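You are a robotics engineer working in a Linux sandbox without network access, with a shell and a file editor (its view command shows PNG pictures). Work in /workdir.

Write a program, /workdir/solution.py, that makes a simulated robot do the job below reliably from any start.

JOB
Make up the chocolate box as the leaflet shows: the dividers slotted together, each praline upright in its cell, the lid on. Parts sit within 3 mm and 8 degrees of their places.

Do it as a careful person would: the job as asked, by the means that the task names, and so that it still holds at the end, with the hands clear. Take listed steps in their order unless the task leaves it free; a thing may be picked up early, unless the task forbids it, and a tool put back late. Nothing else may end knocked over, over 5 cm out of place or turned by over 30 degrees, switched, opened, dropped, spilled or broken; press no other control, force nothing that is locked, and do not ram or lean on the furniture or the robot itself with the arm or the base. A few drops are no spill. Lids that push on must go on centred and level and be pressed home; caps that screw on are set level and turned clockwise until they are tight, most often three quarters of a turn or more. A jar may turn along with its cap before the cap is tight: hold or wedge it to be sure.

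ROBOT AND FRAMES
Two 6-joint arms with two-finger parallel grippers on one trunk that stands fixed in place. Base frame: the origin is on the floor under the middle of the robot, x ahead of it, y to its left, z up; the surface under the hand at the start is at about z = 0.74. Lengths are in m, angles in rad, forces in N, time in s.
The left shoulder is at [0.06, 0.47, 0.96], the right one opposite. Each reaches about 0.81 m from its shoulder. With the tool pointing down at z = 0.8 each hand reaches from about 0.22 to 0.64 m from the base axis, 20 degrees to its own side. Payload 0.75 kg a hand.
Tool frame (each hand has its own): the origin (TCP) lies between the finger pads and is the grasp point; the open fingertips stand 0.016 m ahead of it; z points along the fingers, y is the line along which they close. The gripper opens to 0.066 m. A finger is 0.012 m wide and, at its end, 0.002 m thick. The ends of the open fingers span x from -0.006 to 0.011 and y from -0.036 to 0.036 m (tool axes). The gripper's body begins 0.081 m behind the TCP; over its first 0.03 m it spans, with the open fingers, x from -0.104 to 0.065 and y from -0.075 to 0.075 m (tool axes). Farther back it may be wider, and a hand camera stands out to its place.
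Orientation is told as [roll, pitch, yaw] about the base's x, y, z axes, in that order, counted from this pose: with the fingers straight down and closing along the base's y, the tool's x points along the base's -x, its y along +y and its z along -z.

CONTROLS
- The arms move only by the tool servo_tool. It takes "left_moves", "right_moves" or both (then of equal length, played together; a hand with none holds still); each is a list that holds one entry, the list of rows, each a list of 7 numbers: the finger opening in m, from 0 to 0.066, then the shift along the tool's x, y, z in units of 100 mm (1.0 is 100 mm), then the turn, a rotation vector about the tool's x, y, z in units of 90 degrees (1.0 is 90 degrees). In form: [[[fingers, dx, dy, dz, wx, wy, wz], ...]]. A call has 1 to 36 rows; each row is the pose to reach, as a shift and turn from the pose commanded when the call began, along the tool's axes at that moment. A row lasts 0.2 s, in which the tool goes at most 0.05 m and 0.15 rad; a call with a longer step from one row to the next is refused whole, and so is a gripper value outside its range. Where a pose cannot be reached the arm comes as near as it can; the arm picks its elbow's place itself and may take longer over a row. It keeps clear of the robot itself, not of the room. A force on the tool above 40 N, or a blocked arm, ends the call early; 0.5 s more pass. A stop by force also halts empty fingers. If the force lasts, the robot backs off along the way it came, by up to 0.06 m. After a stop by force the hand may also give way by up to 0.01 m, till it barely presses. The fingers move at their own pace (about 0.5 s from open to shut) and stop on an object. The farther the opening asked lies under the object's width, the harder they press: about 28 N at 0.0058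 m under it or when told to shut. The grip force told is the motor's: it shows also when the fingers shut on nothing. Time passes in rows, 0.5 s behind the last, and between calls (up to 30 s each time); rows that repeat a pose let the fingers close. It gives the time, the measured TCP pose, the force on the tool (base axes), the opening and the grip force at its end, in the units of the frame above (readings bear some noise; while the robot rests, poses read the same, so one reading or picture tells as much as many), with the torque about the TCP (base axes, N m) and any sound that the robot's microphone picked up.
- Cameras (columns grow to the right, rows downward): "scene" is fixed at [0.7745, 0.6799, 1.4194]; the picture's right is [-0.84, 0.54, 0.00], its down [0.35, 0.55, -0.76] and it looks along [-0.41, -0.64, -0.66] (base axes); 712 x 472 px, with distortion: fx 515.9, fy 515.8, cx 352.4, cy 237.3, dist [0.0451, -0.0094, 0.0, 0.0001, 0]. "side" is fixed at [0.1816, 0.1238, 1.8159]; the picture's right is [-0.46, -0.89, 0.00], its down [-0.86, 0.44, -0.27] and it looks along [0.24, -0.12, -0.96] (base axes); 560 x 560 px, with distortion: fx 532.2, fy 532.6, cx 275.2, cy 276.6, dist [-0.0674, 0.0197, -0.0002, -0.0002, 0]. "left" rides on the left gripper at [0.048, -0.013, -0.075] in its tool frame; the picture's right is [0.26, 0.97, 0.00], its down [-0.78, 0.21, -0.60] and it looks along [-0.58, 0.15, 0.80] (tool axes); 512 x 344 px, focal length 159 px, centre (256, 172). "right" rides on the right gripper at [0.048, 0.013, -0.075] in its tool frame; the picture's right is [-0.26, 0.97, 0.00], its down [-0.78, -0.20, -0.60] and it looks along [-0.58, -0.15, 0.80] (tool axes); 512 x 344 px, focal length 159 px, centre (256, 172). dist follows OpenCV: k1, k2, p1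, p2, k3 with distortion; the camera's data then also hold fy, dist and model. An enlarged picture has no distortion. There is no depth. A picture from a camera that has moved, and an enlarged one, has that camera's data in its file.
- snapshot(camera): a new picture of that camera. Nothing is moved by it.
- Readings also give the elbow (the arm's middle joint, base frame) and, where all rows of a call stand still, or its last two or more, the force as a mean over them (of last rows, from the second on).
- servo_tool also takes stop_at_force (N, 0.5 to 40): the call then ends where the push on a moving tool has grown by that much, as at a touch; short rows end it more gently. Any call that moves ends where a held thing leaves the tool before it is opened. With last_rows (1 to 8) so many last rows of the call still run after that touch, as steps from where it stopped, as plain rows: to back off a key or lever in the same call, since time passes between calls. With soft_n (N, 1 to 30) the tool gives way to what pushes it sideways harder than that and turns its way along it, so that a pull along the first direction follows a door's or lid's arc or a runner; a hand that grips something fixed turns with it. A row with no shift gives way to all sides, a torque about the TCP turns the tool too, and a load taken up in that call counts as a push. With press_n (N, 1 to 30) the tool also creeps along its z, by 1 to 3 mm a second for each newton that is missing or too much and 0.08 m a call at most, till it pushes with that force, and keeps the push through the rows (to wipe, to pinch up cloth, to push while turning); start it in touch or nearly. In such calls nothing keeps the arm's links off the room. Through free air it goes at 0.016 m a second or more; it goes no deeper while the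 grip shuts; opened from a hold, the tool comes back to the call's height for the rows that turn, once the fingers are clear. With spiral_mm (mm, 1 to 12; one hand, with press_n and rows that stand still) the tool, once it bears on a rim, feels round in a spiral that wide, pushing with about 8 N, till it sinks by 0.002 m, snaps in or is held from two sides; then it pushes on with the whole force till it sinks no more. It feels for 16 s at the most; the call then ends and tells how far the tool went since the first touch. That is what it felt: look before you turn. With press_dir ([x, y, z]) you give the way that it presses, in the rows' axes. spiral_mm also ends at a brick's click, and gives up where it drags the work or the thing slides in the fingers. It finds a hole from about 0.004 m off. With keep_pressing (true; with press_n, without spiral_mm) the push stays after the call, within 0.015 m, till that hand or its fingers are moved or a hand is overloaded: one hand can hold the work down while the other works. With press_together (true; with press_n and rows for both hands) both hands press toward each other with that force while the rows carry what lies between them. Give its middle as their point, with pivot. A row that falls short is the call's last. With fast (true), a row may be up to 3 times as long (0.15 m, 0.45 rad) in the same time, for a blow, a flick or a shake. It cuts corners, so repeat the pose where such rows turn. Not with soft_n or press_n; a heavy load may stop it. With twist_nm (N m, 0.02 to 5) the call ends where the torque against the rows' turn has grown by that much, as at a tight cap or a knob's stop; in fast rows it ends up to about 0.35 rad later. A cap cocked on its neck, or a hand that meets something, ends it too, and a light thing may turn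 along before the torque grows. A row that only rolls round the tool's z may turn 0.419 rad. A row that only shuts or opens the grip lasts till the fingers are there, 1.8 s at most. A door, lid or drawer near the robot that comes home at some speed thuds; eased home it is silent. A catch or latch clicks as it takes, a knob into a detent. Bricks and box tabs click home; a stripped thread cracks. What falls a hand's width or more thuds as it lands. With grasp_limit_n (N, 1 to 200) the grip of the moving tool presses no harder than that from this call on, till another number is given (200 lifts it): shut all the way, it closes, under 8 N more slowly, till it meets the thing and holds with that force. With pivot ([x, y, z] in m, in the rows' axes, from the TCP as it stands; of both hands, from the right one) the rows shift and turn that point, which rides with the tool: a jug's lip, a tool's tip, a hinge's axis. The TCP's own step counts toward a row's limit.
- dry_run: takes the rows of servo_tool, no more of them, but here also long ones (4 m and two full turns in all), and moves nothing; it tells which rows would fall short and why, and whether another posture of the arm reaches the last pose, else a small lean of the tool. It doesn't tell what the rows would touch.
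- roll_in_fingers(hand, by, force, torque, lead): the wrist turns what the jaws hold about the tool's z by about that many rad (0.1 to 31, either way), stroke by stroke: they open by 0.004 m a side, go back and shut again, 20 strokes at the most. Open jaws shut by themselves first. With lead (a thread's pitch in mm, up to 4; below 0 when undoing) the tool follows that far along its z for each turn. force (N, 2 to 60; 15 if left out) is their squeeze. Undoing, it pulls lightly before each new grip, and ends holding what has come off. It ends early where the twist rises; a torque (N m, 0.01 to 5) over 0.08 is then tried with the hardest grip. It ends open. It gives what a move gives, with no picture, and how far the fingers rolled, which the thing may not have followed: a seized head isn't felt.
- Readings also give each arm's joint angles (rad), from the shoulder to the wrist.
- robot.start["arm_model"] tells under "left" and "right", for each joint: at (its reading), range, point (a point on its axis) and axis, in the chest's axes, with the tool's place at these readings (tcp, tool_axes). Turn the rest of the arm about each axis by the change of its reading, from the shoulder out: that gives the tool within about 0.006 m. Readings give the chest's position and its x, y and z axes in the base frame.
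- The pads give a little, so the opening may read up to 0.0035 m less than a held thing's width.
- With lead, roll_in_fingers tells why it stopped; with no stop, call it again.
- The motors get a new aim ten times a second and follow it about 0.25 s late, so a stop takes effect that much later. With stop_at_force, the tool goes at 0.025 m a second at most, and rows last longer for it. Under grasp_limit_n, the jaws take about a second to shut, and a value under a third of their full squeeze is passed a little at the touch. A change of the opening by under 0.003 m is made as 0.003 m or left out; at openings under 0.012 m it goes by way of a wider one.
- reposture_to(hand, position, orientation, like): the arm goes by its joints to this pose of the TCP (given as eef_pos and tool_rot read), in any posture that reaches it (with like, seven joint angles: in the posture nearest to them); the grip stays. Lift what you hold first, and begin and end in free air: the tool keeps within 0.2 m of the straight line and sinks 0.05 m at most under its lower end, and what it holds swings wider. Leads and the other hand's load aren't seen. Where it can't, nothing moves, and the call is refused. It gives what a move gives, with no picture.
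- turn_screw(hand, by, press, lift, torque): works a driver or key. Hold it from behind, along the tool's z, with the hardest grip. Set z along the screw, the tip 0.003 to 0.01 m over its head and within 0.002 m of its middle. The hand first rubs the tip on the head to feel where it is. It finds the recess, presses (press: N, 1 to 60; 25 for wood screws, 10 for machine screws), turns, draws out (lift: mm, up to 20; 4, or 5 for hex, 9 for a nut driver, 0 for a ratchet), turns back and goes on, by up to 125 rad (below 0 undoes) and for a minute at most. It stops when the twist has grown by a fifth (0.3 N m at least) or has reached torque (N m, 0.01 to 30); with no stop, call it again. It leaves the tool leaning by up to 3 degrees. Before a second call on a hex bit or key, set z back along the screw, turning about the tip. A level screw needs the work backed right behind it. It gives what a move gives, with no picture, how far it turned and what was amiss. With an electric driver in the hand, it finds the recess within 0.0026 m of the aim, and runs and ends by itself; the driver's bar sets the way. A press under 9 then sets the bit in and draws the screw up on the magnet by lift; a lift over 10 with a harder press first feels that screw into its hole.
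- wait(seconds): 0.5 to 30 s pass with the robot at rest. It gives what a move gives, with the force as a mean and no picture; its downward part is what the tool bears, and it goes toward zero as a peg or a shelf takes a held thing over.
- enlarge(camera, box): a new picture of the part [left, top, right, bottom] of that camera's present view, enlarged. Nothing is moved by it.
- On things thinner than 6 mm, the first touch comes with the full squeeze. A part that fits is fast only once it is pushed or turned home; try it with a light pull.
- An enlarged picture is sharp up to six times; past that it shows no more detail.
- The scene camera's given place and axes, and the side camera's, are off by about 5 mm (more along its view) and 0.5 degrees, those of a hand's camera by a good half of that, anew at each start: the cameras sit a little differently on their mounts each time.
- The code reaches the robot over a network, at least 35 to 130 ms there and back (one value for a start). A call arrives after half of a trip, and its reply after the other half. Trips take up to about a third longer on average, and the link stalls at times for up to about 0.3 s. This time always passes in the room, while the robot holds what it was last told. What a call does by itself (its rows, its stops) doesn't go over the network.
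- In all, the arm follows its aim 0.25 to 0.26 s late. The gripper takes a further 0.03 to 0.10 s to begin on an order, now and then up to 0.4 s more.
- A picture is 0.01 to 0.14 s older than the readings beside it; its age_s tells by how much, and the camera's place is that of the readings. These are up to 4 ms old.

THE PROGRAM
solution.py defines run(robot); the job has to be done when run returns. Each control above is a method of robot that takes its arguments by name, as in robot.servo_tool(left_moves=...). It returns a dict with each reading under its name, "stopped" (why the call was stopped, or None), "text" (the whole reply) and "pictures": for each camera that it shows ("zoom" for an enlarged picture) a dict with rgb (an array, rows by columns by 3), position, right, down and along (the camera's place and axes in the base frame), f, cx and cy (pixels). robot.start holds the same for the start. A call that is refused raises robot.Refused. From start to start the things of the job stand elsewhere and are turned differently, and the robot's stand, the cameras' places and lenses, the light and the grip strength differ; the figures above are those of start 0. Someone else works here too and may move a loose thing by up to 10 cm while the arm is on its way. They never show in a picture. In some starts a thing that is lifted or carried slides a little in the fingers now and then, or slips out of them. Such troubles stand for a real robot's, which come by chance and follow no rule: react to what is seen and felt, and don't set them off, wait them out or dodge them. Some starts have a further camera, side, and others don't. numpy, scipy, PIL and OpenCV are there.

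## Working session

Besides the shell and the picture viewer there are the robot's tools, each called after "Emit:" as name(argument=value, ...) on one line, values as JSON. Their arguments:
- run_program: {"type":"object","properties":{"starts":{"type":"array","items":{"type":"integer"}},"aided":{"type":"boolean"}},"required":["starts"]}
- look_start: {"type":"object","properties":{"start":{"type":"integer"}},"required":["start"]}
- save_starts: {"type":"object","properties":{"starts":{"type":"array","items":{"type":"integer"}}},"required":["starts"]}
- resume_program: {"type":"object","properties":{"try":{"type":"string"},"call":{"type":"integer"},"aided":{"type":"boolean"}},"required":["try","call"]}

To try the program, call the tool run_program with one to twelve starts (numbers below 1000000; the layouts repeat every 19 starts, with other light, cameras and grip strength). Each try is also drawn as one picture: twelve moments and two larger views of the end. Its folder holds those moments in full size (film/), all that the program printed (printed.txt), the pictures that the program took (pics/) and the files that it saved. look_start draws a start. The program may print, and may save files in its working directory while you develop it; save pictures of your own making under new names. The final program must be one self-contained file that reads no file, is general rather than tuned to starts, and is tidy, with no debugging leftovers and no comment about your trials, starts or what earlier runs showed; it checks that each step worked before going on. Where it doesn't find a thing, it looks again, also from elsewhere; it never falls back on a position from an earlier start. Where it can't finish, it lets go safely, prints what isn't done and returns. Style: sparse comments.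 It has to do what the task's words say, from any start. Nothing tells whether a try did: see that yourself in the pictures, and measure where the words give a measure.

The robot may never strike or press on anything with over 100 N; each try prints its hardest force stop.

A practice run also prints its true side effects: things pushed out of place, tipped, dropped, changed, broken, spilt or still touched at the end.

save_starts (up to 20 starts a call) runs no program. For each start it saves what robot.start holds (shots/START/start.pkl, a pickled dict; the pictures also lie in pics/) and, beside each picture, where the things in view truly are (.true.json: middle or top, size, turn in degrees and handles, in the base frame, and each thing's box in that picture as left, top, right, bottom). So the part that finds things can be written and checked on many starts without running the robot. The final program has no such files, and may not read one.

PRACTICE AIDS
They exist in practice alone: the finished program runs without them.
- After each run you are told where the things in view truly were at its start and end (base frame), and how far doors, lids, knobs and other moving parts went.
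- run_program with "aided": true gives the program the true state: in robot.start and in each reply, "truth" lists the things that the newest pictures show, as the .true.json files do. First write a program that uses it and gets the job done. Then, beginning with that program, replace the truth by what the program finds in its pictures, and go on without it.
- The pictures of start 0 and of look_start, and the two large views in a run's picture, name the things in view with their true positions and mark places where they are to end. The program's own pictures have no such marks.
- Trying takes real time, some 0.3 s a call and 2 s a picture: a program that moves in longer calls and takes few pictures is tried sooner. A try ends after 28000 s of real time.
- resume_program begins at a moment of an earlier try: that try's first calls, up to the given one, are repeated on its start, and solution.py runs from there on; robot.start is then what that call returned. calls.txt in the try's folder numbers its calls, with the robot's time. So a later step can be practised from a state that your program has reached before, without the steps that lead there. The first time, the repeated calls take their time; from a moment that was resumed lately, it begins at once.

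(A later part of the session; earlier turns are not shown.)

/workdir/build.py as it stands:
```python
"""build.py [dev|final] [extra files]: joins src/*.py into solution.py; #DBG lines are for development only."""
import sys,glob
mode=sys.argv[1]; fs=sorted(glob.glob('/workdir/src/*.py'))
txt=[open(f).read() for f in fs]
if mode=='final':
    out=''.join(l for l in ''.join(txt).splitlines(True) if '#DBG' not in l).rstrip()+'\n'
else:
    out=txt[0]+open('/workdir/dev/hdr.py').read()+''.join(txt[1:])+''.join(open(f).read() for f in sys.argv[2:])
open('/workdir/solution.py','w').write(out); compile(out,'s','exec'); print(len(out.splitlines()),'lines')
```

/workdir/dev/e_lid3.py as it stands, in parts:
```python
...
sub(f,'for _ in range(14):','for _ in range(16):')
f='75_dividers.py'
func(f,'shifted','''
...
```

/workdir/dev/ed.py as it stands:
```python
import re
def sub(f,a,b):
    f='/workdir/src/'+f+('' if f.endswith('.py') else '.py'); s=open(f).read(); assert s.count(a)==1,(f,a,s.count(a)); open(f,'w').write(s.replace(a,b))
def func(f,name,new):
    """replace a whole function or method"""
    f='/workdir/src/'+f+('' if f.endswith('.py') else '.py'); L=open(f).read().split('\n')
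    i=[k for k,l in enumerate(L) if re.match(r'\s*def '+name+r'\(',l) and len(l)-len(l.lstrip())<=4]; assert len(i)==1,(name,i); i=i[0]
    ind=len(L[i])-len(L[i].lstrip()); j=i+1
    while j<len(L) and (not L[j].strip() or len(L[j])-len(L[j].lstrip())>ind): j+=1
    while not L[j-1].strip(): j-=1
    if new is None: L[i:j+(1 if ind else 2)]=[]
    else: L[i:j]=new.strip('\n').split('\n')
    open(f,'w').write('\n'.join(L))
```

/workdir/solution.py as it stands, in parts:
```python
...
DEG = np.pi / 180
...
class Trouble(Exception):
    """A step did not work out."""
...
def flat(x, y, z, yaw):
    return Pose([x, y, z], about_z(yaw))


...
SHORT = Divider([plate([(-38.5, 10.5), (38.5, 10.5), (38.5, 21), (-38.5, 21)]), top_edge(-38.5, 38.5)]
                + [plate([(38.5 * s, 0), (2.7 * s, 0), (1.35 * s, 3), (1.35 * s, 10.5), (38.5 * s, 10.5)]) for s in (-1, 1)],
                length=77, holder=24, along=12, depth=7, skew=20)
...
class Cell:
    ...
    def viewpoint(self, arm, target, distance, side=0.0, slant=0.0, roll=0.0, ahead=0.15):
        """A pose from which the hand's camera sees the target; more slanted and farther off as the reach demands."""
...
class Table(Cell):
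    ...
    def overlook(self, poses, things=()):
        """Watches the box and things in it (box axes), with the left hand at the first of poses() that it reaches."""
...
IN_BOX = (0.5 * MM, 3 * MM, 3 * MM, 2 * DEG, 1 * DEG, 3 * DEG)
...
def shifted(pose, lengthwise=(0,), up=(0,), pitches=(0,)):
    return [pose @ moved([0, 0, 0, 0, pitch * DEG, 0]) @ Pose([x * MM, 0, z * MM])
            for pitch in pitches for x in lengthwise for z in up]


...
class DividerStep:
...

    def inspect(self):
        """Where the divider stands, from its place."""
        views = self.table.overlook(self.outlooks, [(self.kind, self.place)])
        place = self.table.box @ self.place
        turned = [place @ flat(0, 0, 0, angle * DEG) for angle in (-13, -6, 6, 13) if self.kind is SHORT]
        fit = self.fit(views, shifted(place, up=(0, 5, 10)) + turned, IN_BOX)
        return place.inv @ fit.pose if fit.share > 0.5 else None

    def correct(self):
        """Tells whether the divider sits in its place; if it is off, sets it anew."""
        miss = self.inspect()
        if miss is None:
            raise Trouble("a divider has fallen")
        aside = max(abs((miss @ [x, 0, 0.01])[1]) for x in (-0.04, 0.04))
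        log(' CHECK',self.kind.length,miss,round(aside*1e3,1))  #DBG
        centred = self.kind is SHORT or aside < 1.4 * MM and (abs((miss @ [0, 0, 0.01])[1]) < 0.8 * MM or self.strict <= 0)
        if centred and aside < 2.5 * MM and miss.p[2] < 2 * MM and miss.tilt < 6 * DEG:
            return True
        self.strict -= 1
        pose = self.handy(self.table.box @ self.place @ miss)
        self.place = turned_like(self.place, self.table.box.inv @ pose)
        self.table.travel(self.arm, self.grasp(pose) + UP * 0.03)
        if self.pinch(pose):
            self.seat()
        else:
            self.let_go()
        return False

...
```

```bash
cd /workdir/dev; python3 - <<'EOF'
from ed import *
func('75_dividers','inspect','''
    def inspect(self):
        """Where the divider stands, from its place; None if it shows neither from close by nor from farther off."""
        table = self.table
        for poses in (self.outlooks, lambda: [table.viewpoint(self.arm, table.box.p, 0.2, side) for side in (0.4, -0.4, 0)]):
            views = table.overlook(poses, [(self.kind, self.place)])
            place = table.box @ self.place
            turned = [place @ flat(0, 0, 0, angle * DEG) for angle in (-13, -6, 6, 13) if self.kind is SHORT]
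            fit = self.fit(views, shifted(place, up=(0, 5, 10)) + turned, IN_BOX)
            if fit.share > 0.5:
                return place.inv @ fit.pose
        return None
''')
sub('75_dividers','raise Trouble("a divider has fallen")','raise Trouble("a divider is not seen standing in the box")')
EOF
cd ..; python3 build.py final; awk 'length>125{print FNR": "length}' solution.py; python3 build.py dev
```

```text
2320 lines
2418 lines
```

Emit:
run_program(starts=[240,241,242,243,244,245,246,247,248,249,250,251])

```text
start 240: the program ran to its end; ended at 881 s after 703 calls; force stops 0; side effects: none; picture: runs/053_start240/film.png
truly, at the start (base frame, m): chocolate box middle [0.456, 0.142, 0.755], turned 141.0 degrees; long divider middle [0.567, 0.371, 0.756], turned -90.0 degrees; short divider middle [0.497, 0.452, 0.756], turned -90.0 degrees; short divider middle [0.497, 0.332, 0.756], turned -90.0 degrees; short divider middle [0.431, 0.322, 0.756], turned -90.0 degrees; red praline middle [0.39, -0.164, 0.756], turned 112.0 degrees; gold praline middle [0.607, -0.147, 0.752], turned 84.0 degrees; blue praline middle [0.508, -0.042, 0.757], turned 135.0 degrees; white praline middle [0.409, -0.325, 0.752], turned -66.0 degrees; blue praline middle [0.394, -0.087, 0.757], turned -176.0 degrees; white praline middle [0.548, -0.233, 0.756], turned 88.0 degrees; gold praline middle [0.481, -0.282, 0.756], turned 4.0 degrees; red praline middle [0.531, -0.087, 0.756], turned 53.0 degrees; chocolate box lid middle [0.354, 0.393, 0.765], turned -90.0 degrees; chocolate box parts board middle [0.436, -0.155, 0.743], turned -92.0 degrees; chocolate box parts board middle [0.452, 0.392, 0.746], turned -90.0 degrees
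truly, at the end (base frame, m): chocolate box middle [0.362, 0.07, 0.755], turned 150.0 degrees; long divider middle [0.362, 0.07, 0.753], turned -30.0 degrees; short divider middle [0.362, 0.07, 0.753], turned 60.0 degrees; short divider middle [0.396, 0.05, 0.754], turned 60.0 degrees; short divider middle [0.328, 0.09, 0.753], turned 60.0 degrees; red praline middle [0.319, 0.117, 0.753], turned 160.0 degrees; gold praline middle [0.369, 0.043, 0.753], turned -119.0 degrees; blue praline middle [0.299, 0.082, 0.754], turned -180.0 degrees; white praline middle [0.333, 0.062, 0.753], turned 79.0 degrees; blue praline middle [0.388, 0.076, 0.754], turned -161.0 degrees; white praline middle [0.424, 0.057, 0.753], turned 103.0 degrees; gold praline middle [0.355, 0.097, 0.753], turned 33.0 degrees; red praline middle [0.404, 0.022, 0.753], turned 38.0 degrees; chocolate box lid middle [0.361, 0.07, 0.776], turned -30.0 degrees; chocolate box parts board middle [0.444, 0.393, 0.746], turned -91.0 degrees; chocolate box parts board middle [0.436, -0.155, 0.743], turned -92.0 degrees
The chocolate box is made up.

start 241: the program ran to its end; ended at 750 s after 647 calls; force stops 0; side effects: none; picture: runs/053_start241/film.png
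truly, at the start (base frame, m): chocolate box middle [0.482, 0.147, 0.755], turned 25.0 degrees; long divider middle [0.574, 0.392, 0.756], turned -90.0 degrees; short divider middle [0.505, 0.472, 0.756], turned -90.0 degrees; short divider middle [0.504, 0.352, 0.756], turned -90.0 degrees; short divider middle [0.439, 0.343, 0.756], turned -90.0 degrees; red praline middle [0.604, -0.107, 0.754], turned -56.0 degrees; gold praline middle [0.556, -0.226, 0.756], turned 55.0 degrees; blue praline middle [0.299, -0.033, 0.757], turned 84.0 degrees; white praline middle [0.444, -0.068, 0.756], turned -75.0 degrees; blue praline middle [0.429, -0.226, 0.757], turned 112.0 degrees; white praline middle [0.506, -0.07, 0.756], turned 106.0 degrees; gold praline middle [0.338, -0.261, 0.756], turned -3.0 degrees; red praline middle [0.453, -0.283, 0.756], turned -46.0 degrees; chocolate box lid middle [0.383, 0.506, 0.765], turned 72.0 degrees; chocolate box parts board middle [0.446, -0.155, 0.743], turned -91.0 degrees; chocolate box parts board middle [0.46, 0.413, 0.746], turned -90.0 degrees
truly, at the end (base frame, m): chocolate box middle [0.364, 0.068, 0.755], turned -30.0 degrees; long divider middle [0.364, 0.068, 0.753], turned -30.0 degrees; short divider middle [0.364, 0.068, 0.753], turned -120.0 degrees; short divider middle [0.398, 0.048, 0.753], turned 60.0 degrees; short divider middle [0.33, 0.088, 0.753], turned 60.0 degrees; red praline middle [0.406, 0.019, 0.753], turned -44.0 degrees; gold praline middle [0.372, 0.041, 0.753], turned 85.0 degrees; blue praline middle [0.302, 0.079, 0.754], turned 100.0 degrees; white praline middle [0.425, 0.056, 0.753], turned -74.0 degrees; blue praline middle [0.392, 0.075, 0.754], turned 141.0 degrees; white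 praline middle [0.337, 0.061, 0.753], turned 121.0 degrees; gold praline middle [0.357, 0.095, 0.753], turned 43.0 degrees; red praline middle [0.322, 0.116, 0.753], turned 14.0 degrees; chocolate box lid middle [0.364, 0.068, 0.776], turned -30.0 degrees; chocolate box parts board middle [0.462, 0.413, 0.746], turned -90.0 degrees; chocolate box parts board middle [0.446, -0.155, 0.743], turned -91.0 degrees
The chocolate box is made up.

start 242: the program ran to its end; ended at 862 s after 725 calls; force stops 0; side effects: none; picture: runs/053_start242/film.png
truly, at the start (base frame, m): chocolate box middle [0.506, 0.0, 0.755], turned 168.0 degrees; long divider middle [0.562, 0.222, 0.756], turned -90.0 degrees; short divider middle [0.491, 0.301, 0.756], turned -90.0 degrees; short divider middle [0.492, 0.181, 0.756], turned -90.0 degrees; short divider middle [0.427, 0.171, 0.756], turned -90.0 degrees; red praline middle [0.3, -0.305, 0.754], turned 68.0 degrees; gold praline middle [0.547, -0.299, 0.756], turned 96.0 degrees; blue praline middle [0.496, -0.467, 0.757], turned -166.0 degrees; white praline middle [0.579, -0.218, 0.756], turned 145.0 degrees; blue praline middle [0.448, -0.289, 0.757], turned -24.0 degrees; white praline middle [0.461, -0.397, 0.756], turned 42.0 degrees; gold praline middle [0.301, -0.25, 0.753], turned -170.0 degrees; red praline middle [0.337, -0.192, 0.756], turned 91.0 degrees; chocolate box lid middle [0.411, 0.367, 0.765], turned 84.0 degrees; chocolate box parts board middle [0.446, 0.241, 0.746], turned -90.0 degrees; chocolate box parts board middle [0.459, -0.332, 0.743], turned -91.0 degrees
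truly, at the end (base frame, m): chocolate box middle [0.319, 0.002, 0.755], turned 89.0 degrees; long divider middle [0.319, 0.002, 0.753], turned -92.0 degrees; short divider middle [0.32, 0.042, 0.753], turned 175.0 degrees; short divider middle [0.319, 0.002, 0.753], turned 179.0 degrees; short divider middle [0.318, -0.038, 0.753], turned 180.0 degrees; red praline middle [0.298, -0.059, 0.753], turned 101.0 degrees; gold praline middle [0.339, 0.023, 0.753], turned 124.0 degrees; blue praline middle [0.301, 0.061, 0.754], turned -47.0 degrees; white praline middle [0.299, 0.022, 0.753], turned -112.0 degrees; blue praline middle [0.337, -0.019, 0.754], turned -11.0 degrees; white praline middle [0.337, -0.058, 0.753], turned 70.0 degrees; gold praline middle [0.299, -0.018, 0.753], turned -135.0 degrees; red praline middle [0.339, 0.06, 0.753], turned 89.0 degrees; chocolate box lid middle [0.319, 0.002, 0.776], turned -91.0 degrees; chocolate box parts board middle [0.459, -0.332, 0.743], turned -91.0 degrees; chocolate box parts board middle [0.454, 0.241, 0.746], turned -90.0 degrees
Backing off: stopped in row 3 (right hand): the held thing left the tool.
The chocolate box is made up.

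start 243: the program ran to its end; ended at 788 s after 661 calls; force stops 0; side effects: none; picture: runs/053_start243/film.png
truly, at the start (base frame, m): chocolate box middle [0.475, 0.146, 0.755], turned -54.0 degrees; long divider middle [0.563, 0.42, 0.756], turned -90.0 degrees; short divider middle [0.493, 0.5, 0.756], turned -90.0 degrees; short divider middle [0.493, 0.38, 0.756], turned -90.0 degrees; short divider middle [0.428, 0.37, 0.756], turned -90.0 degrees; red praline middle [0.454, -0.141, 0.756], turned -175.0 degrees; gold praline middle [0.516, -0.061, 0.756], turned -81.0 degrees; blue praline middle [0.473, -0.265, 0.757], turned 0.0 degrees; white praline middle [0.429, -0.269, 0.756], turned -166.0 degrees; blue praline middle [0.345, -0.084, 0.757], turned -169.0 degrees; white praline middle [0.567, -0.067, 0.756], turned -76.0 degrees; gold praline middle [0.314, 0.015, 0.752], turned 179.0 degrees; red praline middle [0.411, 0.004, 0.754], turned -44.0 degrees; chocolate box lid middle [0.35, 0.44, 0.765], turned -90.0 degrees; chocolate box parts board middle [0.448, 0.44, 0.746], turned -90.0 degrees
truly, at the end (base frame, m): chocolate box middle [0.345, 0.089, 0.755], turned -46.0 degrees; long divider middle [0.346, 0.089, 0.753], turned -47.0 degrees; short divider middle [0.345, 0.089, 0.753], turned -136.0 degrees; short divider middle [0.373, 0.059, 0.753], turned 44.0 degrees; short divider middle [0.318, 0.118, 0.753], turned 44.0 degrees; red praline middle [0.318, 0.144, 0.753], turned -162.0 degrees; gold praline middle [0.346, 0.117, 0.753], turned -52.0 degrees; blue praline middle [0.375, 0.088, 0.754], turned 13.0 degrees; white praline middle [0.402, 0.06, 0.753], turned -152.0 degrees; blue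 praline middle [0.291, 0.118, 0.754], turned -139.0 degrees; white praline middle [0.318, 0.09, 0.753], turned -47.0 degrees; gold praline middle [0.345, 0.06, 0.753], turned 133.0 degrees; red praline middle [0.373, 0.032, 0.753], turned -122.0 degrees; chocolate box lid middle [0.345, 0.089, 0.776], turned -46.0 degrees; chocolate box parts board middle [0.449, 0.44, 0.746], turned -90.0 degrees; chocolate box parts board middle [0.429, -0.145, 0.743], turned -91.0 degrees
The chocolate box is made up.

start 244: the program ran to its end; ended at 807 s after 669 calls; force stops 0; side effects: none; picture: runs/053_start244/film.png
truly, at the start (base frame, m): chocolate box middle [0.522, 0.086, 0.755], turned 147.0 degrees; long divider middle [0.551, 0.313, 0.756], turned -99.0 degrees; short divider middle [0.494, 0.403, 0.756], turned -99.0 degrees; short divider middle [0.475, 0.285, 0.756], turned -99.0 degrees; short divider middle [0.409, 0.285, 0.756], turned -99.0 degrees; red praline middle [0.496, -0.109, 0.756], turned -31.0 degrees; gold praline middle [0.403, -0.293, 0.756], turned 30.0 degrees; blue praline middle [0.426, -0.34, 0.757], turned -130.0 degrees; white praline middle [0.308, -0.102, 0.756], turned -29.0 degrees; blue praline middle [0.448, -0.207, 0.757], turned 30.0 degrees; white praline middle [0.52, -0.225, 0.756], turned -176.0 degrees; gold praline middle [0.528, -0.271, 0.756], turned 79.0 degrees; red praline middle [0.574, -0.297, 0.756], turned 78.0 degrees; chocolate box lid middle [0.382, 0.475, 0.765], turned -135.0 degrees; chocolate box parts board middle [0.455, -0.225, 0.743], turned -87.0 degrees; chocolate box parts board middle [0.44, 0.351, 0.746], turned -99.0 degrees
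truly, at the end (base frame, m): chocolate box middle [0.314, 0.027, 0.755], turned 90.0 degrees; long divider middle [0.314, 0.027, 0.753], turned -90.0 degrees; short divider middle [0.314, 0.027, 0.753], turned 0.0 degrees; short divider middle [0.314, -0.013, 0.753], turned 179.0 degrees; short divider middle [0.314, 0.067, 0.753], turned 180.0 degrees; red praline middle [0.293, -0.034, 0.753], turned -31.0 degrees; gold praline middle [0.335, 0.047, 0.753], turned 42.0 degrees; blue praline middle [0.335, 0.007, 0.754], turned -101.0 degrees; white praline middle [0.334, -0.033, 0.753], turned -30.0 degrees; blue praline middle [0.296, 0.085, 0.754], turned 105.0 degrees; white praline middle [0.295, 0.046, 0.753], turned -161.0 degrees; gold praline middle [0.294, 0.007, 0.753], turned 93.0 degrees; red praline middle [0.336, 0.086, 0.753], turned 123.0 degrees; chocolate box lid middle [0.315, 0.026, 0.776], turned -90.0 degrees; chocolate box parts board middle [0.44, 0.351, 0.746], turned -99.0 degrees; chocolate box parts board middle [0.455, -0.225, 0.743], turned -87.0 degrees
The chocolate box is made up.

start 245: the program ran to its end; ended at 715 s after 614 calls; force stops 0; side effects: none; picture: runs/053_start245/film.png
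truly, at the start (base frame, m): chocolate box middle [0.468, 0.045, 0.755], turned -76.0 degrees; long divider middle [0.515, 0.274, 0.756], turned -90.0 degrees; short divider middle [0.444, 0.354, 0.756], turned -90.0 degrees; short divider middle [0.445, 0.234, 0.756], turned -90.0 degrees; short divider middle [0.381, 0.223, 0.756], turned -90.0 degrees; red praline middle [0.391, -0.405, 0.756], turned -91.0 degrees; gold praline middle [0.355, -0.149, 0.756], turned 134.0 degrees; blue praline middle [0.391, -0.323, 0.757], turned 24.0 degrees; white praline middle [0.269, -0.178, 0.756], turned -49.0 degrees; blue praline middle [0.501, -0.304, 0.757], turned -111.0 degrees; white praline middle [0.466, -0.378, 0.756], turned -84.0 degrees; gold praline middle [0.522, -0.177, 0.756], turned -111.0 degrees; red praline middle [0.454, -0.214, 0.756], turned -31.0 degrees; chocolate box lid middle [0.373, 0.399, 0.765], turned 83.0 degrees; chocolate box parts board middle [0.396, -0.278, 0.743], turned -93.0 degrees; chocolate box leaflet middle [0.713, -0.073, 0.873], turned -93.0 degrees
truly, at the end (base frame, m): chocolate box middle [0.292, 0.025, 0.755], turned -67.0 degrees; long divider middle [0.292, 0.025, 0.753], turned -67.0 degrees; short divider middle [0.308, -0.012, 0.754], turned 22.0 degrees; short divider middle [0.277, 0.062, 0.753], turned 23.0 degrees; short divider middle [0.292, 0.025, 0.754], turned 26.0 degrees; red praline middle [0.289, 0.088, 0.753], turned -24.0 degrees; gold praline middle [0.303, 0.051, 0.753], turned 156.0 degrees; blue praline middle [0.32, 0.014, 0.754], turned 62.0 degrees; white praline middle [0.334, -0.022, 0.753], turned -40.0 degrees; blue praline middle [0.251, 0.073, 0.754], turned -14.0 degrees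; white praline middle [0.267, 0.035, 0.753], turned -32.0 degrees; gold praline middle [0.282, -0.001, 0.753], turned -72.0 degrees; red praline middle [0.297, -0.038, 0.753], turned 7.0 degrees; chocolate box lid middle [0.292, 0.026, 0.776], turned -67.0 degrees; chocolate box parts board middle [0.397, 0.294, 0.746], turned -90.0 degrees; chocolate box parts board middle [0.396, -0.278, 0.743], turned -93.0 degrees
The chocolate box is made up.

start 246: the program ran to its end; ended at 1069 s after 751 calls; force stops 0; side effects: none; picture: runs/053_start246/film.png
truly, at the start (base frame, m): chocolate box middle [0.489, 0.162, 0.755], turned 78.0 degrees; long divider middle [0.556, 0.43, 0.756], turned -89.0 degrees; short divider middle [0.485, 0.509, 0.756], turned -89.0 degrees; short divider middle [0.487, 0.389, 0.756], turned -89.0 degrees; short divider middle [0.422, 0.378, 0.756], turned -89.0 degrees; red praline middle [0.383, -0.045, 0.756], turned 37.0 degrees; gold praline middle [0.434, -0.232, 0.756], turned 74.0 degrees; blue praline middle [0.53, -0.025, 0.757], turned 117.0 degrees; white praline middle [0.469, -0.029, 0.756], turned -58.0 degrees; blue praline middle [0.322, 0.029, 0.75], turned -91.0 degrees; white praline middle [0.333, -0.275, 0.756], turned 135.0 degrees; gold praline middle [0.557, -0.154, 0.756], turned -17.0 degrees; red praline middle [0.443, 0.01, 0.75], turned 117.0 degrees; chocolate box lid middle [0.34, 0.374, 0.765], turned -101.0 degrees; chocolate box parts board middle [0.423, -0.144, 0.743], turned -91.0 degrees
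truly, at the end (base frame, m): chocolate box middle [0.359, 0.095, 0.755], turned 149.0 degrees; long divider middle [0.359, 0.095, 0.753], turned -31.0 degrees; short divider middle [0.393, 0.075, 0.753], turned -121.0 degrees; short divider middle [0.359, 0.095, 0.754], turned 59.0 degrees; short divider middle [0.324, 0.116, 0.753], turned 60.0 degrees; red praline middle [0.317, 0.142, 0.753], turned 52.0 degrees; gold praline middle [0.351, 0.122, 0.753], turned 91.0 degrees; blue praline middle [0.386, 0.102, 0.754], turned 132.0 degrees; white praline middle [0.42, 0.016, 0.752], turned -104.0 degrees; blue praline middle [0.297, 0.108, 0.754], turned 75.0 degrees; white praline middle [0.42, 0.082, 0.753], turned 120.0 degrees; gold praline middle [0.555, -0.156, 0.756], turned -18.0 degrees; red praline middle [0.446, 0.009, 0.75], turned 117.0 degrees; chocolate box lid middle [0.33, 0.377, 0.765], turned -102.0 degrees; chocolate box parts board middle [0.431, 0.449, 0.746], turned -90.0 degrees; chocolate box parts board middle [0.421, -0.147, 0.743], turned -92.0 degrees
Backing off: stopped in row 7 (right hand): the held thing left the tool.
Giving up: a praline is out of reach. Not done: the pralines, checking the filling, the lid.

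start 247: the program ran to its end; ended at 801 s after 672 calls; force stops 0; side effects: none; picture: runs/053_start247/film.png
truly, at the start (base frame, m): chocolate box middle [0.457, 0.015, 0.755], turned -112.0 degrees; long divider middle [0.558, 0.287, 0.756], turned -102.0 degrees; short divider middle [0.507, 0.38, 0.756], turned -102.0 degrees; short divider middle [0.482, 0.263, 0.756], turned -102.0 degrees; short divider middle [0.416, 0.267, 0.756], turned -102.0 degrees; red praline middle [0.374, -0.179, 0.756], turned -118.0 degrees; gold praline middle [0.29, -0.151, 0.753], turned -178.0 degrees; blue praline middle [0.31, -0.217, 0.757], turned -153.0 degrees; white praline middle [0.507, -0.338, 0.756], turned 77.0 degrees; blue praline middle [0.583, -0.221, 0.757], turned -34.0 degrees; white praline middle [0.521, -0.279, 0.756], turned 93.0 degrees; gold praline middle [0.326, -0.328, 0.756], turned 179.0 degrees; red praline middle [0.418, -0.289, 0.756], turned 136.0 degrees; chocolate box lid middle [0.354, 0.351, 0.765], turned -102.0 degrees; chocolate box parts board middle [0.456, -0.265, 0.743], turned -77.0 degrees
truly, at the end (base frame, m): chocolate box middle [0.308, 0.033, 0.755], turned -92.0 degrees; long divider middle [0.308, 0.033, 0.753], turned -92.0 degrees; short divider middle [0.307, 0.033, 0.753], turned -2.0 degrees; short divider middle [0.306, -0.007, 0.753], turned 178.0 degrees; short divider middle [0.309, 0.073, 0.753], turned 178.0 degrees; red praline middle [0.286, -0.027, 0.753], turned -121.0 degrees; gold praline middle [0.289, 0.012, 0.753], turned 126.0 degrees; blue praline middle [0.327, 0.011, 0.754], turned -153.0 degrees; white praline middle [0.328, -0.028, 0.753], turned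 107.0 degrees; blue praline middle [0.29, 0.093, 0.754], turned 35.0 degrees; white praline middle [0.29, 0.053, 0.753], turned 90.0 degrees; gold praline middle [0.329, 0.052, 0.753], turned -168.0 degrees; red praline middle [0.33, 0.091, 0.753], turned 165.0 degrees; chocolate box lid middle [0.308, 0.032, 0.776], turned -92.0 degrees; chocolate box parts board middle [0.446, 0.332, 0.746], turned -102.0 degrees; chocolate box parts board middle [0.456, -0.265, 0.743], turned -77.0 degrees
The chocolate box is made up.

start 248: the program ran to its end; ended at 833 s after 684 calls; force stops 0; side effects: none; picture: runs/053_start248/film.png
truly, at the start (base frame, m): chocolate box middle [0.522, 0.037, 0.755], turned 97.0 degrees; long divider middle [0.62, 0.272, 0.756], turned -90.0 degrees; short divider middle [0.55, 0.352, 0.756], turned -90.0 degrees; short divider middle [0.551, 0.232, 0.756], turned -90.0 degrees; short divider middle [0.486, 0.222, 0.756], turned -90.0 degrees; red praline middle [0.489, -0.145, 0.75], turned 105.0 degrees; gold praline middle [0.549, -0.206, 0.756], turned -149.0 degrees; blue praline middle [0.435, -0.294, 0.757], turned 80.0 degrees; white praline middle [0.358, -0.25, 0.756], turned 101.0 degrees; blue praline middle [0.5, -0.248, 0.757], turned 15.0 degrees; white praline middle [0.557, -0.425, 0.756], turned 144.0 degrees; gold praline middle [0.415, -0.351, 0.756], turned 154.0 degrees; red praline middle [0.41, -0.233, 0.756], turned 51.0 degrees; chocolate box lid middle [0.424, 0.406, 0.765], turned -96.0 degrees; chocolate box parts board middle [0.507, -0.302, 0.743], turned -89.0 degrees
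truly, at the end (base frame, m): chocolate box middle [0.37, 0.049, 0.755], turned 91.0 degrees; long divider middle [0.37, 0.05, 0.753], turned -89.0 degrees; short divider middle [0.37, 0.049, 0.753], turned -179.0 degrees; short divider middle [0.369, 0.089, 0.753], turned -178.0 degrees; short divider middle [0.371, 0.009, 0.754], turned -178.0 degrees; red praline middle [0.351, -0.011, 0.753], turned 106.0 degrees; gold praline middle [0.351, 0.03, 0.753], turned -148.0 degrees; blue praline middle [0.39, 0.029, 0.754], turned 94.0 degrees; white praline middle [0.39, -0.011, 0.753], turned 119.0 degrees; blue praline middle [0.349, 0.109, 0.754], turned 31.0 degrees; white praline middle [0.349, 0.067, 0.753], turned -107.0 degrees; gold praline middle [0.39, 0.069, 0.753], turned -162.0 degrees; red praline middle [0.388, 0.109, 0.753], turned 97.0 degrees; chocolate box lid middle [0.369, 0.05, 0.776], turned -89.0 degrees; chocolate box parts board middle [0.507, -0.302, 0.743], turned -89.0 degrees; chocolate box parts board middle [0.504, 0.292, 0.746], turned -90.0 degrees
Backing off: stopped in row 4 (right hand): the held thing left the tool.
The chocolate box is made up.

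start 249: the program ran to its end; ended at 754 s after 624 calls; force stops 0; side effects: none; picture: runs/053_start249/film.png
truly, at the start (base frame, m): chocolate box middle [0.465, 0.044, 0.755], turned -91.0 degrees; long divider middle [0.55, 0.292, 0.756], turned -90.0 degrees; short divider middle [0.48, 0.373, 0.756], turned -90.0 degrees; short divider middle [0.479, 0.253, 0.756], turned -90.0 degrees; short divider middle [0.414, 0.243, 0.756], turned -90.0 degrees; red praline middle [0.318, -0.335, 0.756], turned 123.0 degrees; gold praline middle [0.449, -0.388, 0.753], turned -113.0 degrees; blue praline middle [0.52, -0.281, 0.757], turned -40.0 degrees; white praline middle [0.332, -0.274, 0.756], turned 103.0 degrees; blue praline middle [0.396, -0.355, 0.757], turned -33.0 degrees; white praline middle [0.313, -0.232, 0.756], turned -174.0 degrees; gold praline middle [0.435, -0.196, 0.756], turned -34.0 degrees; red praline middle [0.586, -0.277, 0.756], turned 94.0 degrees; chocolate box lid middle [0.312, 0.249, 0.764], turned 93.0 degrees; chocolate box parts board middle [0.448, -0.24, 0.743], turned -90.0 degrees; chocolate box parts board middle [0.435, 0.313, 0.746], turned -90.0 degrees
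truly, at the end (base frame, m): chocolate box middle [0.311, 0.028, 0.755], turned -90.0 degrees; long divider middle [0.311, 0.028, 0.753], turned -90.0 degrees; short divider middle [0.311, 0.028, 0.753], turned -180.0 degrees; short divider middle [0.311, 0.067, 0.753], turned 180.0 degrees; short divider middle [0.311, -0.013, 0.753], turned 180.0 degrees; red praline middle [0.331, 0.087, 0.753], turned -177.0 degrees; gold praline middle [0.291, 0.007, 0.753], turned -149.0 degrees; blue praline middle [0.291, 0.087, 0.754], turned 33.0 degrees; white praline middle [0.331, -0.033, 0.753], turned 119.0 degrees; blue praline middle [0.33, 0.008, 0.754], turned 0.0 degrees; white praline middle [0.291, 0.048, 0.753], turned 170.0 degrees; gold praline middle [0.331, 0.047, 0.753], turned -20.0 degrees; red praline middle [0.29, -0.033, 0.753], turned 153.0 degrees; chocolate box lid middle [0.311, 0.027, 0.776], turned -90.0 degrees; chocolate box parts board middle [0.436, 0.313, 0.746], turned -90.0 degrees; chocolate box parts board middle [0.448, -0.24, 0.743], turned -90.0 degrees
The chocolate box is made up.

start 250: the program ran to its end; ended at 796 s after 658 calls; force stops 0; side effects: none; picture: runs/053_start250/film.png
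truly, at the start (base frame, m): chocolate box middle [0.515, 0.121, 0.755], turned 157.0 degrees; long divider middle [0.574, 0.383, 0.756], turned -86.0 degrees; short divider middle [0.499, 0.457, 0.756], turned -86.0 degrees; short divider middle [0.507, 0.338, 0.756], turned -86.0 degrees; short divider middle [0.443, 0.323, 0.756], turned -86.0 degrees; red praline middle [0.27, -0.236, 0.751], turned 93.0 degrees; gold praline middle [0.491, -0.261, 0.756], turned 99.0 degrees; blue praline middle [0.329, -0.06, 0.757], turned -134.0 degrees; white praline middle [0.466, -0.023, 0.75], turned -46.0 degrees; blue praline middle [0.56, -0.239, 0.757], turned 115.0 degrees; white praline middle [0.394, -0.108, 0.756], turned 106.0 degrees; gold praline middle [0.41, -0.236, 0.756], turned -143.0 degrees; red praline middle [0.367, -0.323, 0.756], turned 57.0 degrees; chocolate box lid middle [0.36, 0.387, 0.765], turned -86.0 degrees; chocolate box parts board middle [0.451, -0.199, 0.743], turned -95.0 degrees; chocolate box parts board middle [0.458, 0.394, 0.746], turned -86.0 degrees
truly, at the end (base frame, m): chocolate box middle [0.362, 0.06, 0.755], turned 150.0 degrees; long divider middle [0.362, 0.06, 0.753], turned -30.0 degrees; short divider middle [0.362, 0.06, 0.753], turned 60.0 degrees; short divider middle [0.397, 0.04, 0.753], turned 60.0 degrees; short divider middle [0.328, 0.08, 0.753], turned 60.0 degrees; red praline middle [0.404, 0.012, 0.753], turned 126.0 degrees; gold praline middle [0.369, 0.033, 0.753], turned 130.0 degrees; blue praline middle [0.389, 0.067, 0.754], turned -133.0 degrees; white praline middle [0.334, 0.053, 0.753], turned -45.0 degrees; blue praline middle [0.3, 0.073, 0.754], turned 176.0 degrees; white praline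 middle [0.424, 0.047, 0.753], turned 107.0 degrees; gold praline middle [0.356, 0.088, 0.753], turned -112.0 degrees; red praline middle [0.321, 0.107, 0.753], turned 89.0 degrees; chocolate box lid middle [0.362, 0.059, 0.776], turned -30.0 degrees; chocolate box parts board middle [0.458, 0.394, 0.746], turned -86.0 degrees; chocolate box parts board middle [0.451, -0.199, 0.743], turned -95.0 degrees
The chocolate box is made up.

start 251: the program ran to its end; ended at 783 s after 646 calls; force stops 0; side effects: none; picture: runs/053_start251/film.png
truly, at the start (base frame, m): chocolate box middle [0.498, 0.15, 0.755], turned 138.0 degrees; long divider middle [0.539, 0.391, 0.756], turned -93.0 degrees; short divider middle [0.473, 0.474, 0.756], turned -93.0 degrees; short divider middle [0.467, 0.354, 0.756], turned -93.0 degrees; short divider middle [0.402, 0.348, 0.756], turned -93.0 degrees; red praline middle [0.33, -0.011, 0.756], turned 171.0 degrees; gold praline middle [0.404, -0.213, 0.756], turned -50.0 degrees; blue praline middle [0.594, -0.226, 0.757], turned 154.0 degrees; white praline middle [0.414, -0.277, 0.756], turned -54.0 degrees; blue praline middle [0.459, -0.21, 0.757], turned -151.0 degrees; white praline middle [0.39, -0.005, 0.756], turned 64.0 degrees; gold praline middle [0.595, -0.165, 0.756], turned 29.0 degrees; red praline middle [0.544, -0.14, 0.756], turned 108.0 degrees; chocolate box lid middle [0.363, 0.488, 0.765], turned -29.0 degrees; chocolate box parts board middle [0.459, -0.148, 0.743], turned -97.0 degrees; chocolate box parts board middle [0.425, 0.417, 0.746], turned -93.0 degrees
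truly, at the end (base frame, m): chocolate box middle [0.387, 0.08, 0.755], turned 149.0 degrees; long divider middle [0.387, 0.08, 0.753], turned -31.0 degrees; short divider middle [0.387, 0.08, 0.753], turned -121.0 degrees; short divider middle [0.353, 0.101, 0.753], turned 59.0 degrees; short divider middle [0.421, 0.06, 0.753], turned 60.0 degrees; red praline middle [0.427, 0.033, 0.753], turned 156.0 degrees; gold praline middle [0.38, 0.107, 0.753], turned -5.0 degrees; blue praline middle [0.325, 0.094, 0.754], turned -161.0 degrees; white praline middle [0.45, 0.067, 0.753], turned -26.0 degrees; blue praline middle [0.414, 0.087, 0.754], turned -137.0 degrees; white praline middle [0.359, 0.074, 0.753], turned 64.0 degrees; gold praline middle [0.394, 0.052, 0.753], turned 60.0 degrees; red praline middle [0.345, 0.127, 0.753], turned 131.0 degrees; chocolate box lid middle [0.386, 0.081, 0.776], turned -31.0 degrees; chocolate box parts board middle [0.424, 0.417, 0.746], turned -93.0 degrees; chocolate box parts board middle [0.459, -0.148, 0.743], turned -97.0 degrees
The chocolate box is made up.
```

```bash
cd /workdir; awk '/^STEP finding the pralines/{p=1} /^STEP bringing/{p=0} /^STEP the pralines/{p=1} p' runs/053_start246/log.txt | grep -v "trim\|watch\|opened\|anchor\|in hand\|release" | cut -c1-170 | tail -62; grep "^stock\|^spot" runs/053_start246/log.txt | cut -c1-200
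```

```text
take 3 161 [0.95 0.86 1.29] 93 0.82 0.81
  gripped 24.0 [ 2.44  0.   12.01] 4.1
examine [162, 163] [ 370. -176.  757.] 3 [ 371.02 -174.77  757.09] 6 0.77 0.47
PACK 3 [-60.  -20.   14.2] 3.7 [array([75., 20.]), array([105.,  20.])]
take 3 164 [-0.74 -0.59  0.52] 1 0.82 0.73
  gripped 24.0 [ 2.65 -0.   17.83] 4.7
  LANDED 3 168 [ 0.36 -1.36 -0.05] 0.51 45 
PACK 4 [-20.  -20.   14.2] 3.3 [array([75., 15.]), array([90., 15.])]
take 4 169 [-0.96 -1.3   0.71] 1 0.33 0.89
  gripped 24.4 [ 2.01 -0.   16.75] 5.2
STOP right stopped in row 7 (right hand): the held thing left the tool; the commanded pose is now the measured one [-1.7 -5.1 -0.7] 720.4 <[363.6  61.9 816.3] [-78.8 147.
examine [171, 172] [662. 152. 754.] 4 [674.05 161.93 733.04] 48 -0.28 0.03
examine [173, 174] [626. -30. 754.] 4 [635.12 -19.56 748.51] 56 -0.02 0.04
examine [175, 176] [260.  88. 754.] 1 [273.97  96.81 747.12] 16 0.12 0.09
examine [177, 178] [468. 380. 754.] 4 [467.88 383.46 717.55] 0 -0.26 0.0
examine [179, 180] [632.  12. 754.] 4 [645.64  -2.83 722.15] 40 -0.27 0.0
examine [181, 182] [534. 396. 754.] 4 [533.37 398.54 716.95] 0 -0.26 0.0
examine [183, 184] [418.  20. 754.] 1 [409.41  28.9  754.85] 58 0.77 0.13
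examine [185, 186] [468. 402. 754.] 4 [467.62 404.44 716.71] 0 -0.26 0.0
examine [187, 188] [360. 164. 754.] 1 [346.01 152.43 757.09] 59 0.02 0.07
examine [189, 190] [466. 498. 754.] 4 [472.13 491.61 722.75] 25 -0.2 0.04
examine [191, 192] [260. 126. 754.] 4 [255.23 141.55 764.7 ] 35 0.3 0.03
examine [193, 194] [406. 368. 754.] 4 [407.09 372.74 720.42] 4 -0.31 0.04
examine [196, 197] [264. 326. 754.] 4 [279.38 319.51 760.08] 10 0.09 0.23
examine [198, 199] [262. 300. 754.] 1 [273.74 314.66 756.95] 104 -0.24 0.19
examine [200, 201] [534. 460. 754.] 4 [533.25 460.12 715.48] 11 -0.23 0.0
examine [203, 204] [468. 520. 754.] 4 [467.95 511.74 731.83] 22 -0.21 0.0
examine [205, 206] [280. 390. 754.] 4 [298.01 393.1  753.82] 4 0.12 0.13
examine [207, 208] [698. 362. 754.] 4 [720.62 373.18 726.22] 38 -0.28 0.0
examine [225, 226] [402. 390. 754.] 4 [403.32 393.51 716.36] 11 -0.27 0.0
STRAY [227, 229] [] ('TRUE', None)
  LANDED 4 232 [-0. -0.  0.] 0.0 0 
  LANDED 4 234 [ 0.52 -1.93 -0.01] 0.0 0 
  LANDED 4 236 [ 0.57 -1.59  0.03] 0.17 13 
  LANDED 4 238 [ 0.77 -1.58 -0.  ] 0.12 10 
examine [240, 241] [ 554. -154.  754.] 2 [ 556.17 -153.67  756.13] 4 0.94 0.54
examine [242, 243] [626. -30. 754.] 4 [632.76 -17.99 746.52] 65 -0.06 0.04
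examine [244, 245] [418.   8. 754.] 4 [418.59  18.79 752.43] 85 0.56 0.62
examine [246, 247] [348. 176. 754.] 1 [332.79 164.85 761.94] 28 -0.14 0.07
examine [249, 250] [446.   2. 754.] 1 [444.77  11.35 750.96] 4 0.86 0.68
Traceback (most recent call last):
  File "solution.py", line 2407, in run
    persist(left_to_do[0][1])
    ~~~~~~~^^^^^^^^^^^^^^^^^^
  File "solution.py", line 2395, in persist
    return step()
  File "solution.py", line 2366, in pralines
    sweets.pack(colour, place)
    ~~~~~~~~~~~^^^^^^^^^^^^^^^
  File "solution.py", line 1942, in pack
    self.fetch(colour, place)
    ~~~~~~~~~~^^^^^^^^^^^^^^^
  File "solution.py", line 1953, in fetch
    return self.stand_up(min(tipped, key=lambda each: (each.colour != colour, each.pose.tilt)))
           ~~~~~~~~~~~~~^^^^^^^^^^^^^^^^^^^^^^^^^^^^^^^^^^^^^^^^^^^^^^^^^^^^^^^^^^^^^^^^^^^^^^^
  File "solution.py", line 1872, in stand_up
    return self.stand_up(self.in_the_way(sweet))
                         ~~~~~~~~~~~~~~~^^^^^^^
  File "solution.py", line 1881, in in_the_way
    raise Trouble("a praline is out of reach")
<run_path>.Trouble: a praline is out of reach

stock 0.248 <[334.3 374.5 747.9] [-0.4 -0.1 79.5]> [[<[549.4 432.4 745.7] [ 0.  -0.  90.2]>], [<[414.6 374.5 745.9] [ 0.   0.  89.3]>, <[475.2 508.5 745.8] [-0.  0. 92.]>, <[478.8 392.2 745.9] [ 0.  -
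spot <[356.  96. 740.] [  0.   0. 150.]> 6.574
```

View /workdir/runs/053_start246/film.png

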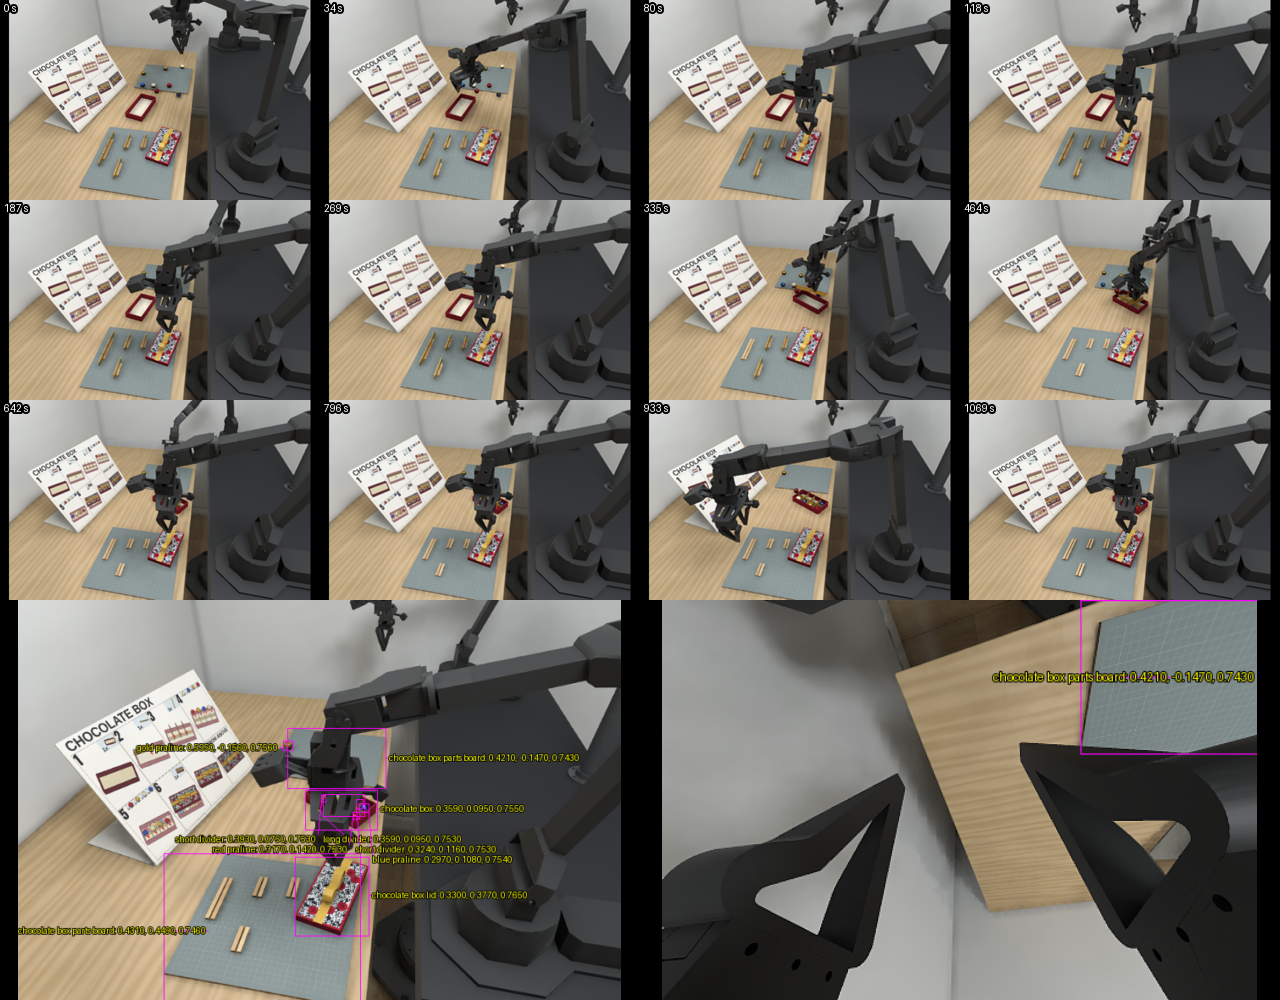

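```bash
cd /workdir/dev; cat dbg.py | head -50; cat off.py | head -40; sed -n 1,40p ../src/50_find.py; grep -n "def praline_candidates" -A32 ../src/50_find.py
```

```text
import sys,glob,pickle,time,json
sys.path[:0]=['/workdir','/workdir/dev']
GM=[];LAG=[];TRIM=[];PICS=[]
def log(*a): print(*a)
for _f in sorted(glob.glob('/workdir/src/*.py')): exec(compile(open(_f).read(),_f,'exec'))
from mont import mont
from truth import truth
np.set_printoptions(suppress=True,linewidth=200,precision=2)
Pose.__repr__=lambda s:'<%s %s>'%((s.p*1e3).round(1),np.degrees(turn_of(s.R)).round(1))
def draw(view,items=(),fits=(),k=2,hidden=True):
    im=view.rgb.astype(np.uint8)[...,::-1].copy()
    if hidden: im[view.hidden>0,0]=np.minimum(im[view.hidden>0,0].astype(int)+60,255)
    im=cv2.resize(im,None,fx=k,fy=k,interpolation=cv2.INTER_CUBIC)
    pt=lambda a:tuple(np.round(((a+.5)*k-.5)*16).astype(int))
    for f in fits:
        for v,P,e,n in getattr(f,'marks',[]):
            if v is view:
                for a in e: cv2.circle(im,pt(a),20,(255,0,0),-1,cv2.LINE_AA,4)
    for shape,pose in items:
        for st in set(p.stuff for p in shape):
            for a in contour(view,shape,pose,st,0.0012,[i for i in items if i[1] is not pose])[1]: cv2.circle(im,pt(a),10,(0,255,0),-1,cv2.LINE_AA,4)
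    return im
def start(i): return pickle.load(open(f'/workdir/shots/{i}/start.pkl','rb'))
def load(run):
    Z=pickle.load(open(f'/workdir/runs/{run}/z.pkl','rb')); return Z
def view(Z,n):
    p=dict(Z['pics'][n]); p['rgb']=cv2.imdecode(p['rgb'],1); v=View(p); v.pose=Pose(*p['pose']); v.hidden=cv2.imdecode(p['hidden'],0); v.tag=p['tag']; v.n=n
    v.arms=[(Pose(a[0],a[1]),a[2]) for a in p['arms']]; return v
def views(Z,tag): return [view(Z,n) for n,p in enumerate(Z['pics']) if p['tag'][0]==tag]

def keep(*a): pass
def shown(Z,n,k=1):
    v=view(Z,n); im=draw(v,k=k,hidden=False); pt=lambda a:tuple(np.round(((a+.5)*k-.5)*16).astype(int))
    for d in Z['pics'][n].get('drawn',[]):
        v.pose=Pose(*d['pose'])
        for name,p,R in d['items']:
            if name:
                S=globals()[name[0]]
                for st in set(q.stuff for q in S):
                    for a in contour(v,S,Pose(p,R),st,0.002)[1]: cv2.circle(im,pt(a),10,(0,255,0),-1,cv2.LINE_AA,4)
        for e in d['marks']:
            for a in e: cv2.circle(im,pt(a),14,(255,0,0),-1,cv2.LINE_AA,4)
    return im
def show(run,ns,cols=4,w=None,k=1,raw=False):
    Z=load(run); mont([draw(view(Z,n),k=k,hidden=False) if raw else shown(Z,n,k) for n in ns],cols,w=w,labels=ns)
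from dbg import *
class Fake:
    class Refused(Exception): pass
    def __init__(s,n): s.start=start(n%19)
    def reposture_to(s,**k): raise s.Refused()
def table(run):
    Z=load(run); T=Table(Fake(int(run.split('start')[1])))
    for a,(o,p,R) in zip(T.arms,Z['cal']): a.offsets=o; a.mount=Pose(p,R)
    A=views(Z,'finding the parts'); T.box=Pose(*Z['box']); T.front=table_front(A); T.mats,T.leaflet=ground_marks(A)
    return T,Z
# ---------------------------------------------------------------- finding things on the table

CELL = 2 * MM
GRID = np.dstack(np.meshgrid(np.arange(0.16, 0.78, CELL), np.arange(-0.68, 0.76, CELL), indexing="ij"))
STANDING = (0.02, 0.02, 0.5 * MM, 0.003, 0.003, 0.2)
FREE = (0.02, 0.02, 0.02, 0.08, 0.08, 0.2)


def rectified(view, z):
    """The picture as seen from above at height z, and how much each cell of it counts."""
    points = np.dstack([GRID, np.full(GRID.shape[:2], z)])
    pixels, depth = view.project(points), view.depth(points)
    steep = (view.pose.p[2] - z) / np.linalg.norm(points - view.pose.p, axis=-1)
    detail = np.minimum(view.f * CELL / np.maximum(depth, 0.05), 1.5)
    return view.colours(pixels), view.shows(pixels) * (depth > 0.05) * (steep > 0.4) * detail ** 2 * steep ** 3


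def overhead(views, z, *measures):
    totals, weights = np.zeros((len(measures), *GRID.shape[:2])), 1e-3
    for view in views:
        rgb, weight = rectified(view, z)
        for total, measure in zip(totals, measures):
            total += weight * (measure(rgb) if callable(measure) else likeness(rgb, measure))
        weights = weights + weight
    return (totals / weights).astype(np.float32)


def footprint(pose, length, width):
    local = (GRID - pose.p[:2]) @ pose.R[:2, :2]
    return (np.abs(local) < np.array([length, width]) * MM / 2).all(-1)


def matches(score, z, count, apart, yaws=np.arange(0, 180, 5) * DEG):
    """Best places of a pattern; score gets a function that averages a map over a zone of the pattern."""
    x, y = np.meshgrid(*[np.arange(-55, 56) * CELL / MM] * 2, indexing="ij")
    best, best_yaw = np.full(GRID.shape[:2], -9.0), np.zeros(GRID.shape[:2])
    for yaw in yaws:
        u, v = np.abs(x * np.cos(yaw) + y * np.sin(yaw)), np.abs(y * np.cos(yaw) - x * np.sin(yaw))

        def mean(layer, zone):
114:def praline_candidates(views, clear):
115-    odd = overhead(views, TABLE + 0.018, oddness)[0]
116-
117-    def score(mean):
118-        disc, ring = mean(odd, lambda u, v: np.hypot(u, v) < 12), mean(odd, lambda u, v: np.abs(np.hypot(u, v) - 21) < 2)
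119-        return (disc - 1.5 * ring) * clear
120-
121-    return [pose.p for value, pose in matches(score, TABLE + 0.014, 14, 0.022, [0]) if value > 0.3]
122-
123-
124-def ground_marks(views):
125-    """Where the mats lie, and what the leaflet covers: it is lighter and less yellow than the wood around it."""
126-    grey, green, blue = overhead(views, BOARD, MAT, lambda rgb: rgb[..., 1], lambda rgb: rgb[..., 2])
127-    wood = ((grey < 0.1) & (green > 30) & (GRID[..., 0] > 0.35)).astype(np.float32)
128-    blur = partial(cv2.GaussianBlur, ksize=(0, 0), sigmaX=35)
129-    green, blue = (light * blur(wood) / (blur(wood * light) + 1e-6) for light in (green, blue))
130-    paper = cv2.morphologyEx(((green > 1.08) & (blue > 1.1 * green)).astype(np.uint8), cv2.MORPH_OPEN, np.ones((3, 3)))
131-    _, labels, sizes, _ = cv2.connectedComponentsWithStats(paper * (GRID[..., 0] > 0.56))
132-    leaflet = (labels > 0) & (sizes[labels, cv2.CC_STAT_WIDTH] * CELL > 0.15) & np.isin(labels, labels[GRID[..., 0] > 0.68])
133-    mats = cv2.morphologyEx((grey > 0.5).astype(np.uint8), cv2.MORPH_OPEN, np.ones((7, 7))) > 0
134-    return mats, np.maximum.accumulate(leaflet)
135-
136-
137-def table_front(views):
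138-    """How far each place lies behind the table's front edge."""
139-    colours = np.log(np.dstack(overhead(views, TABLE, *[lambda rgb, k=k: rgb[..., k] for k in range(3)])) + 12)
140-    jump = np.linalg.norm(colours[3:] - colours[:-3], axis=-1)
141-    columns = np.flatnonzero(np.abs(GRID[0, :, 1]) < 0.6)
142-    slopes, rows = np.arange(-4, 5) * 0.01, np.arange(10, 100)
143-    shifts = np.round(slopes[:, None] * GRID[0, columns, 1] / CELL).astype(int)
144-    score = np.percentile(jump[np.maximum(rows[:, None, None] + shifts, 0), columns], 35, axis=-1)
145-    last = np.flatnonzero(score.max(1) > 0.3 * score.max())[-1]
146-    score[:max(last - 3, 0)] = 0
```

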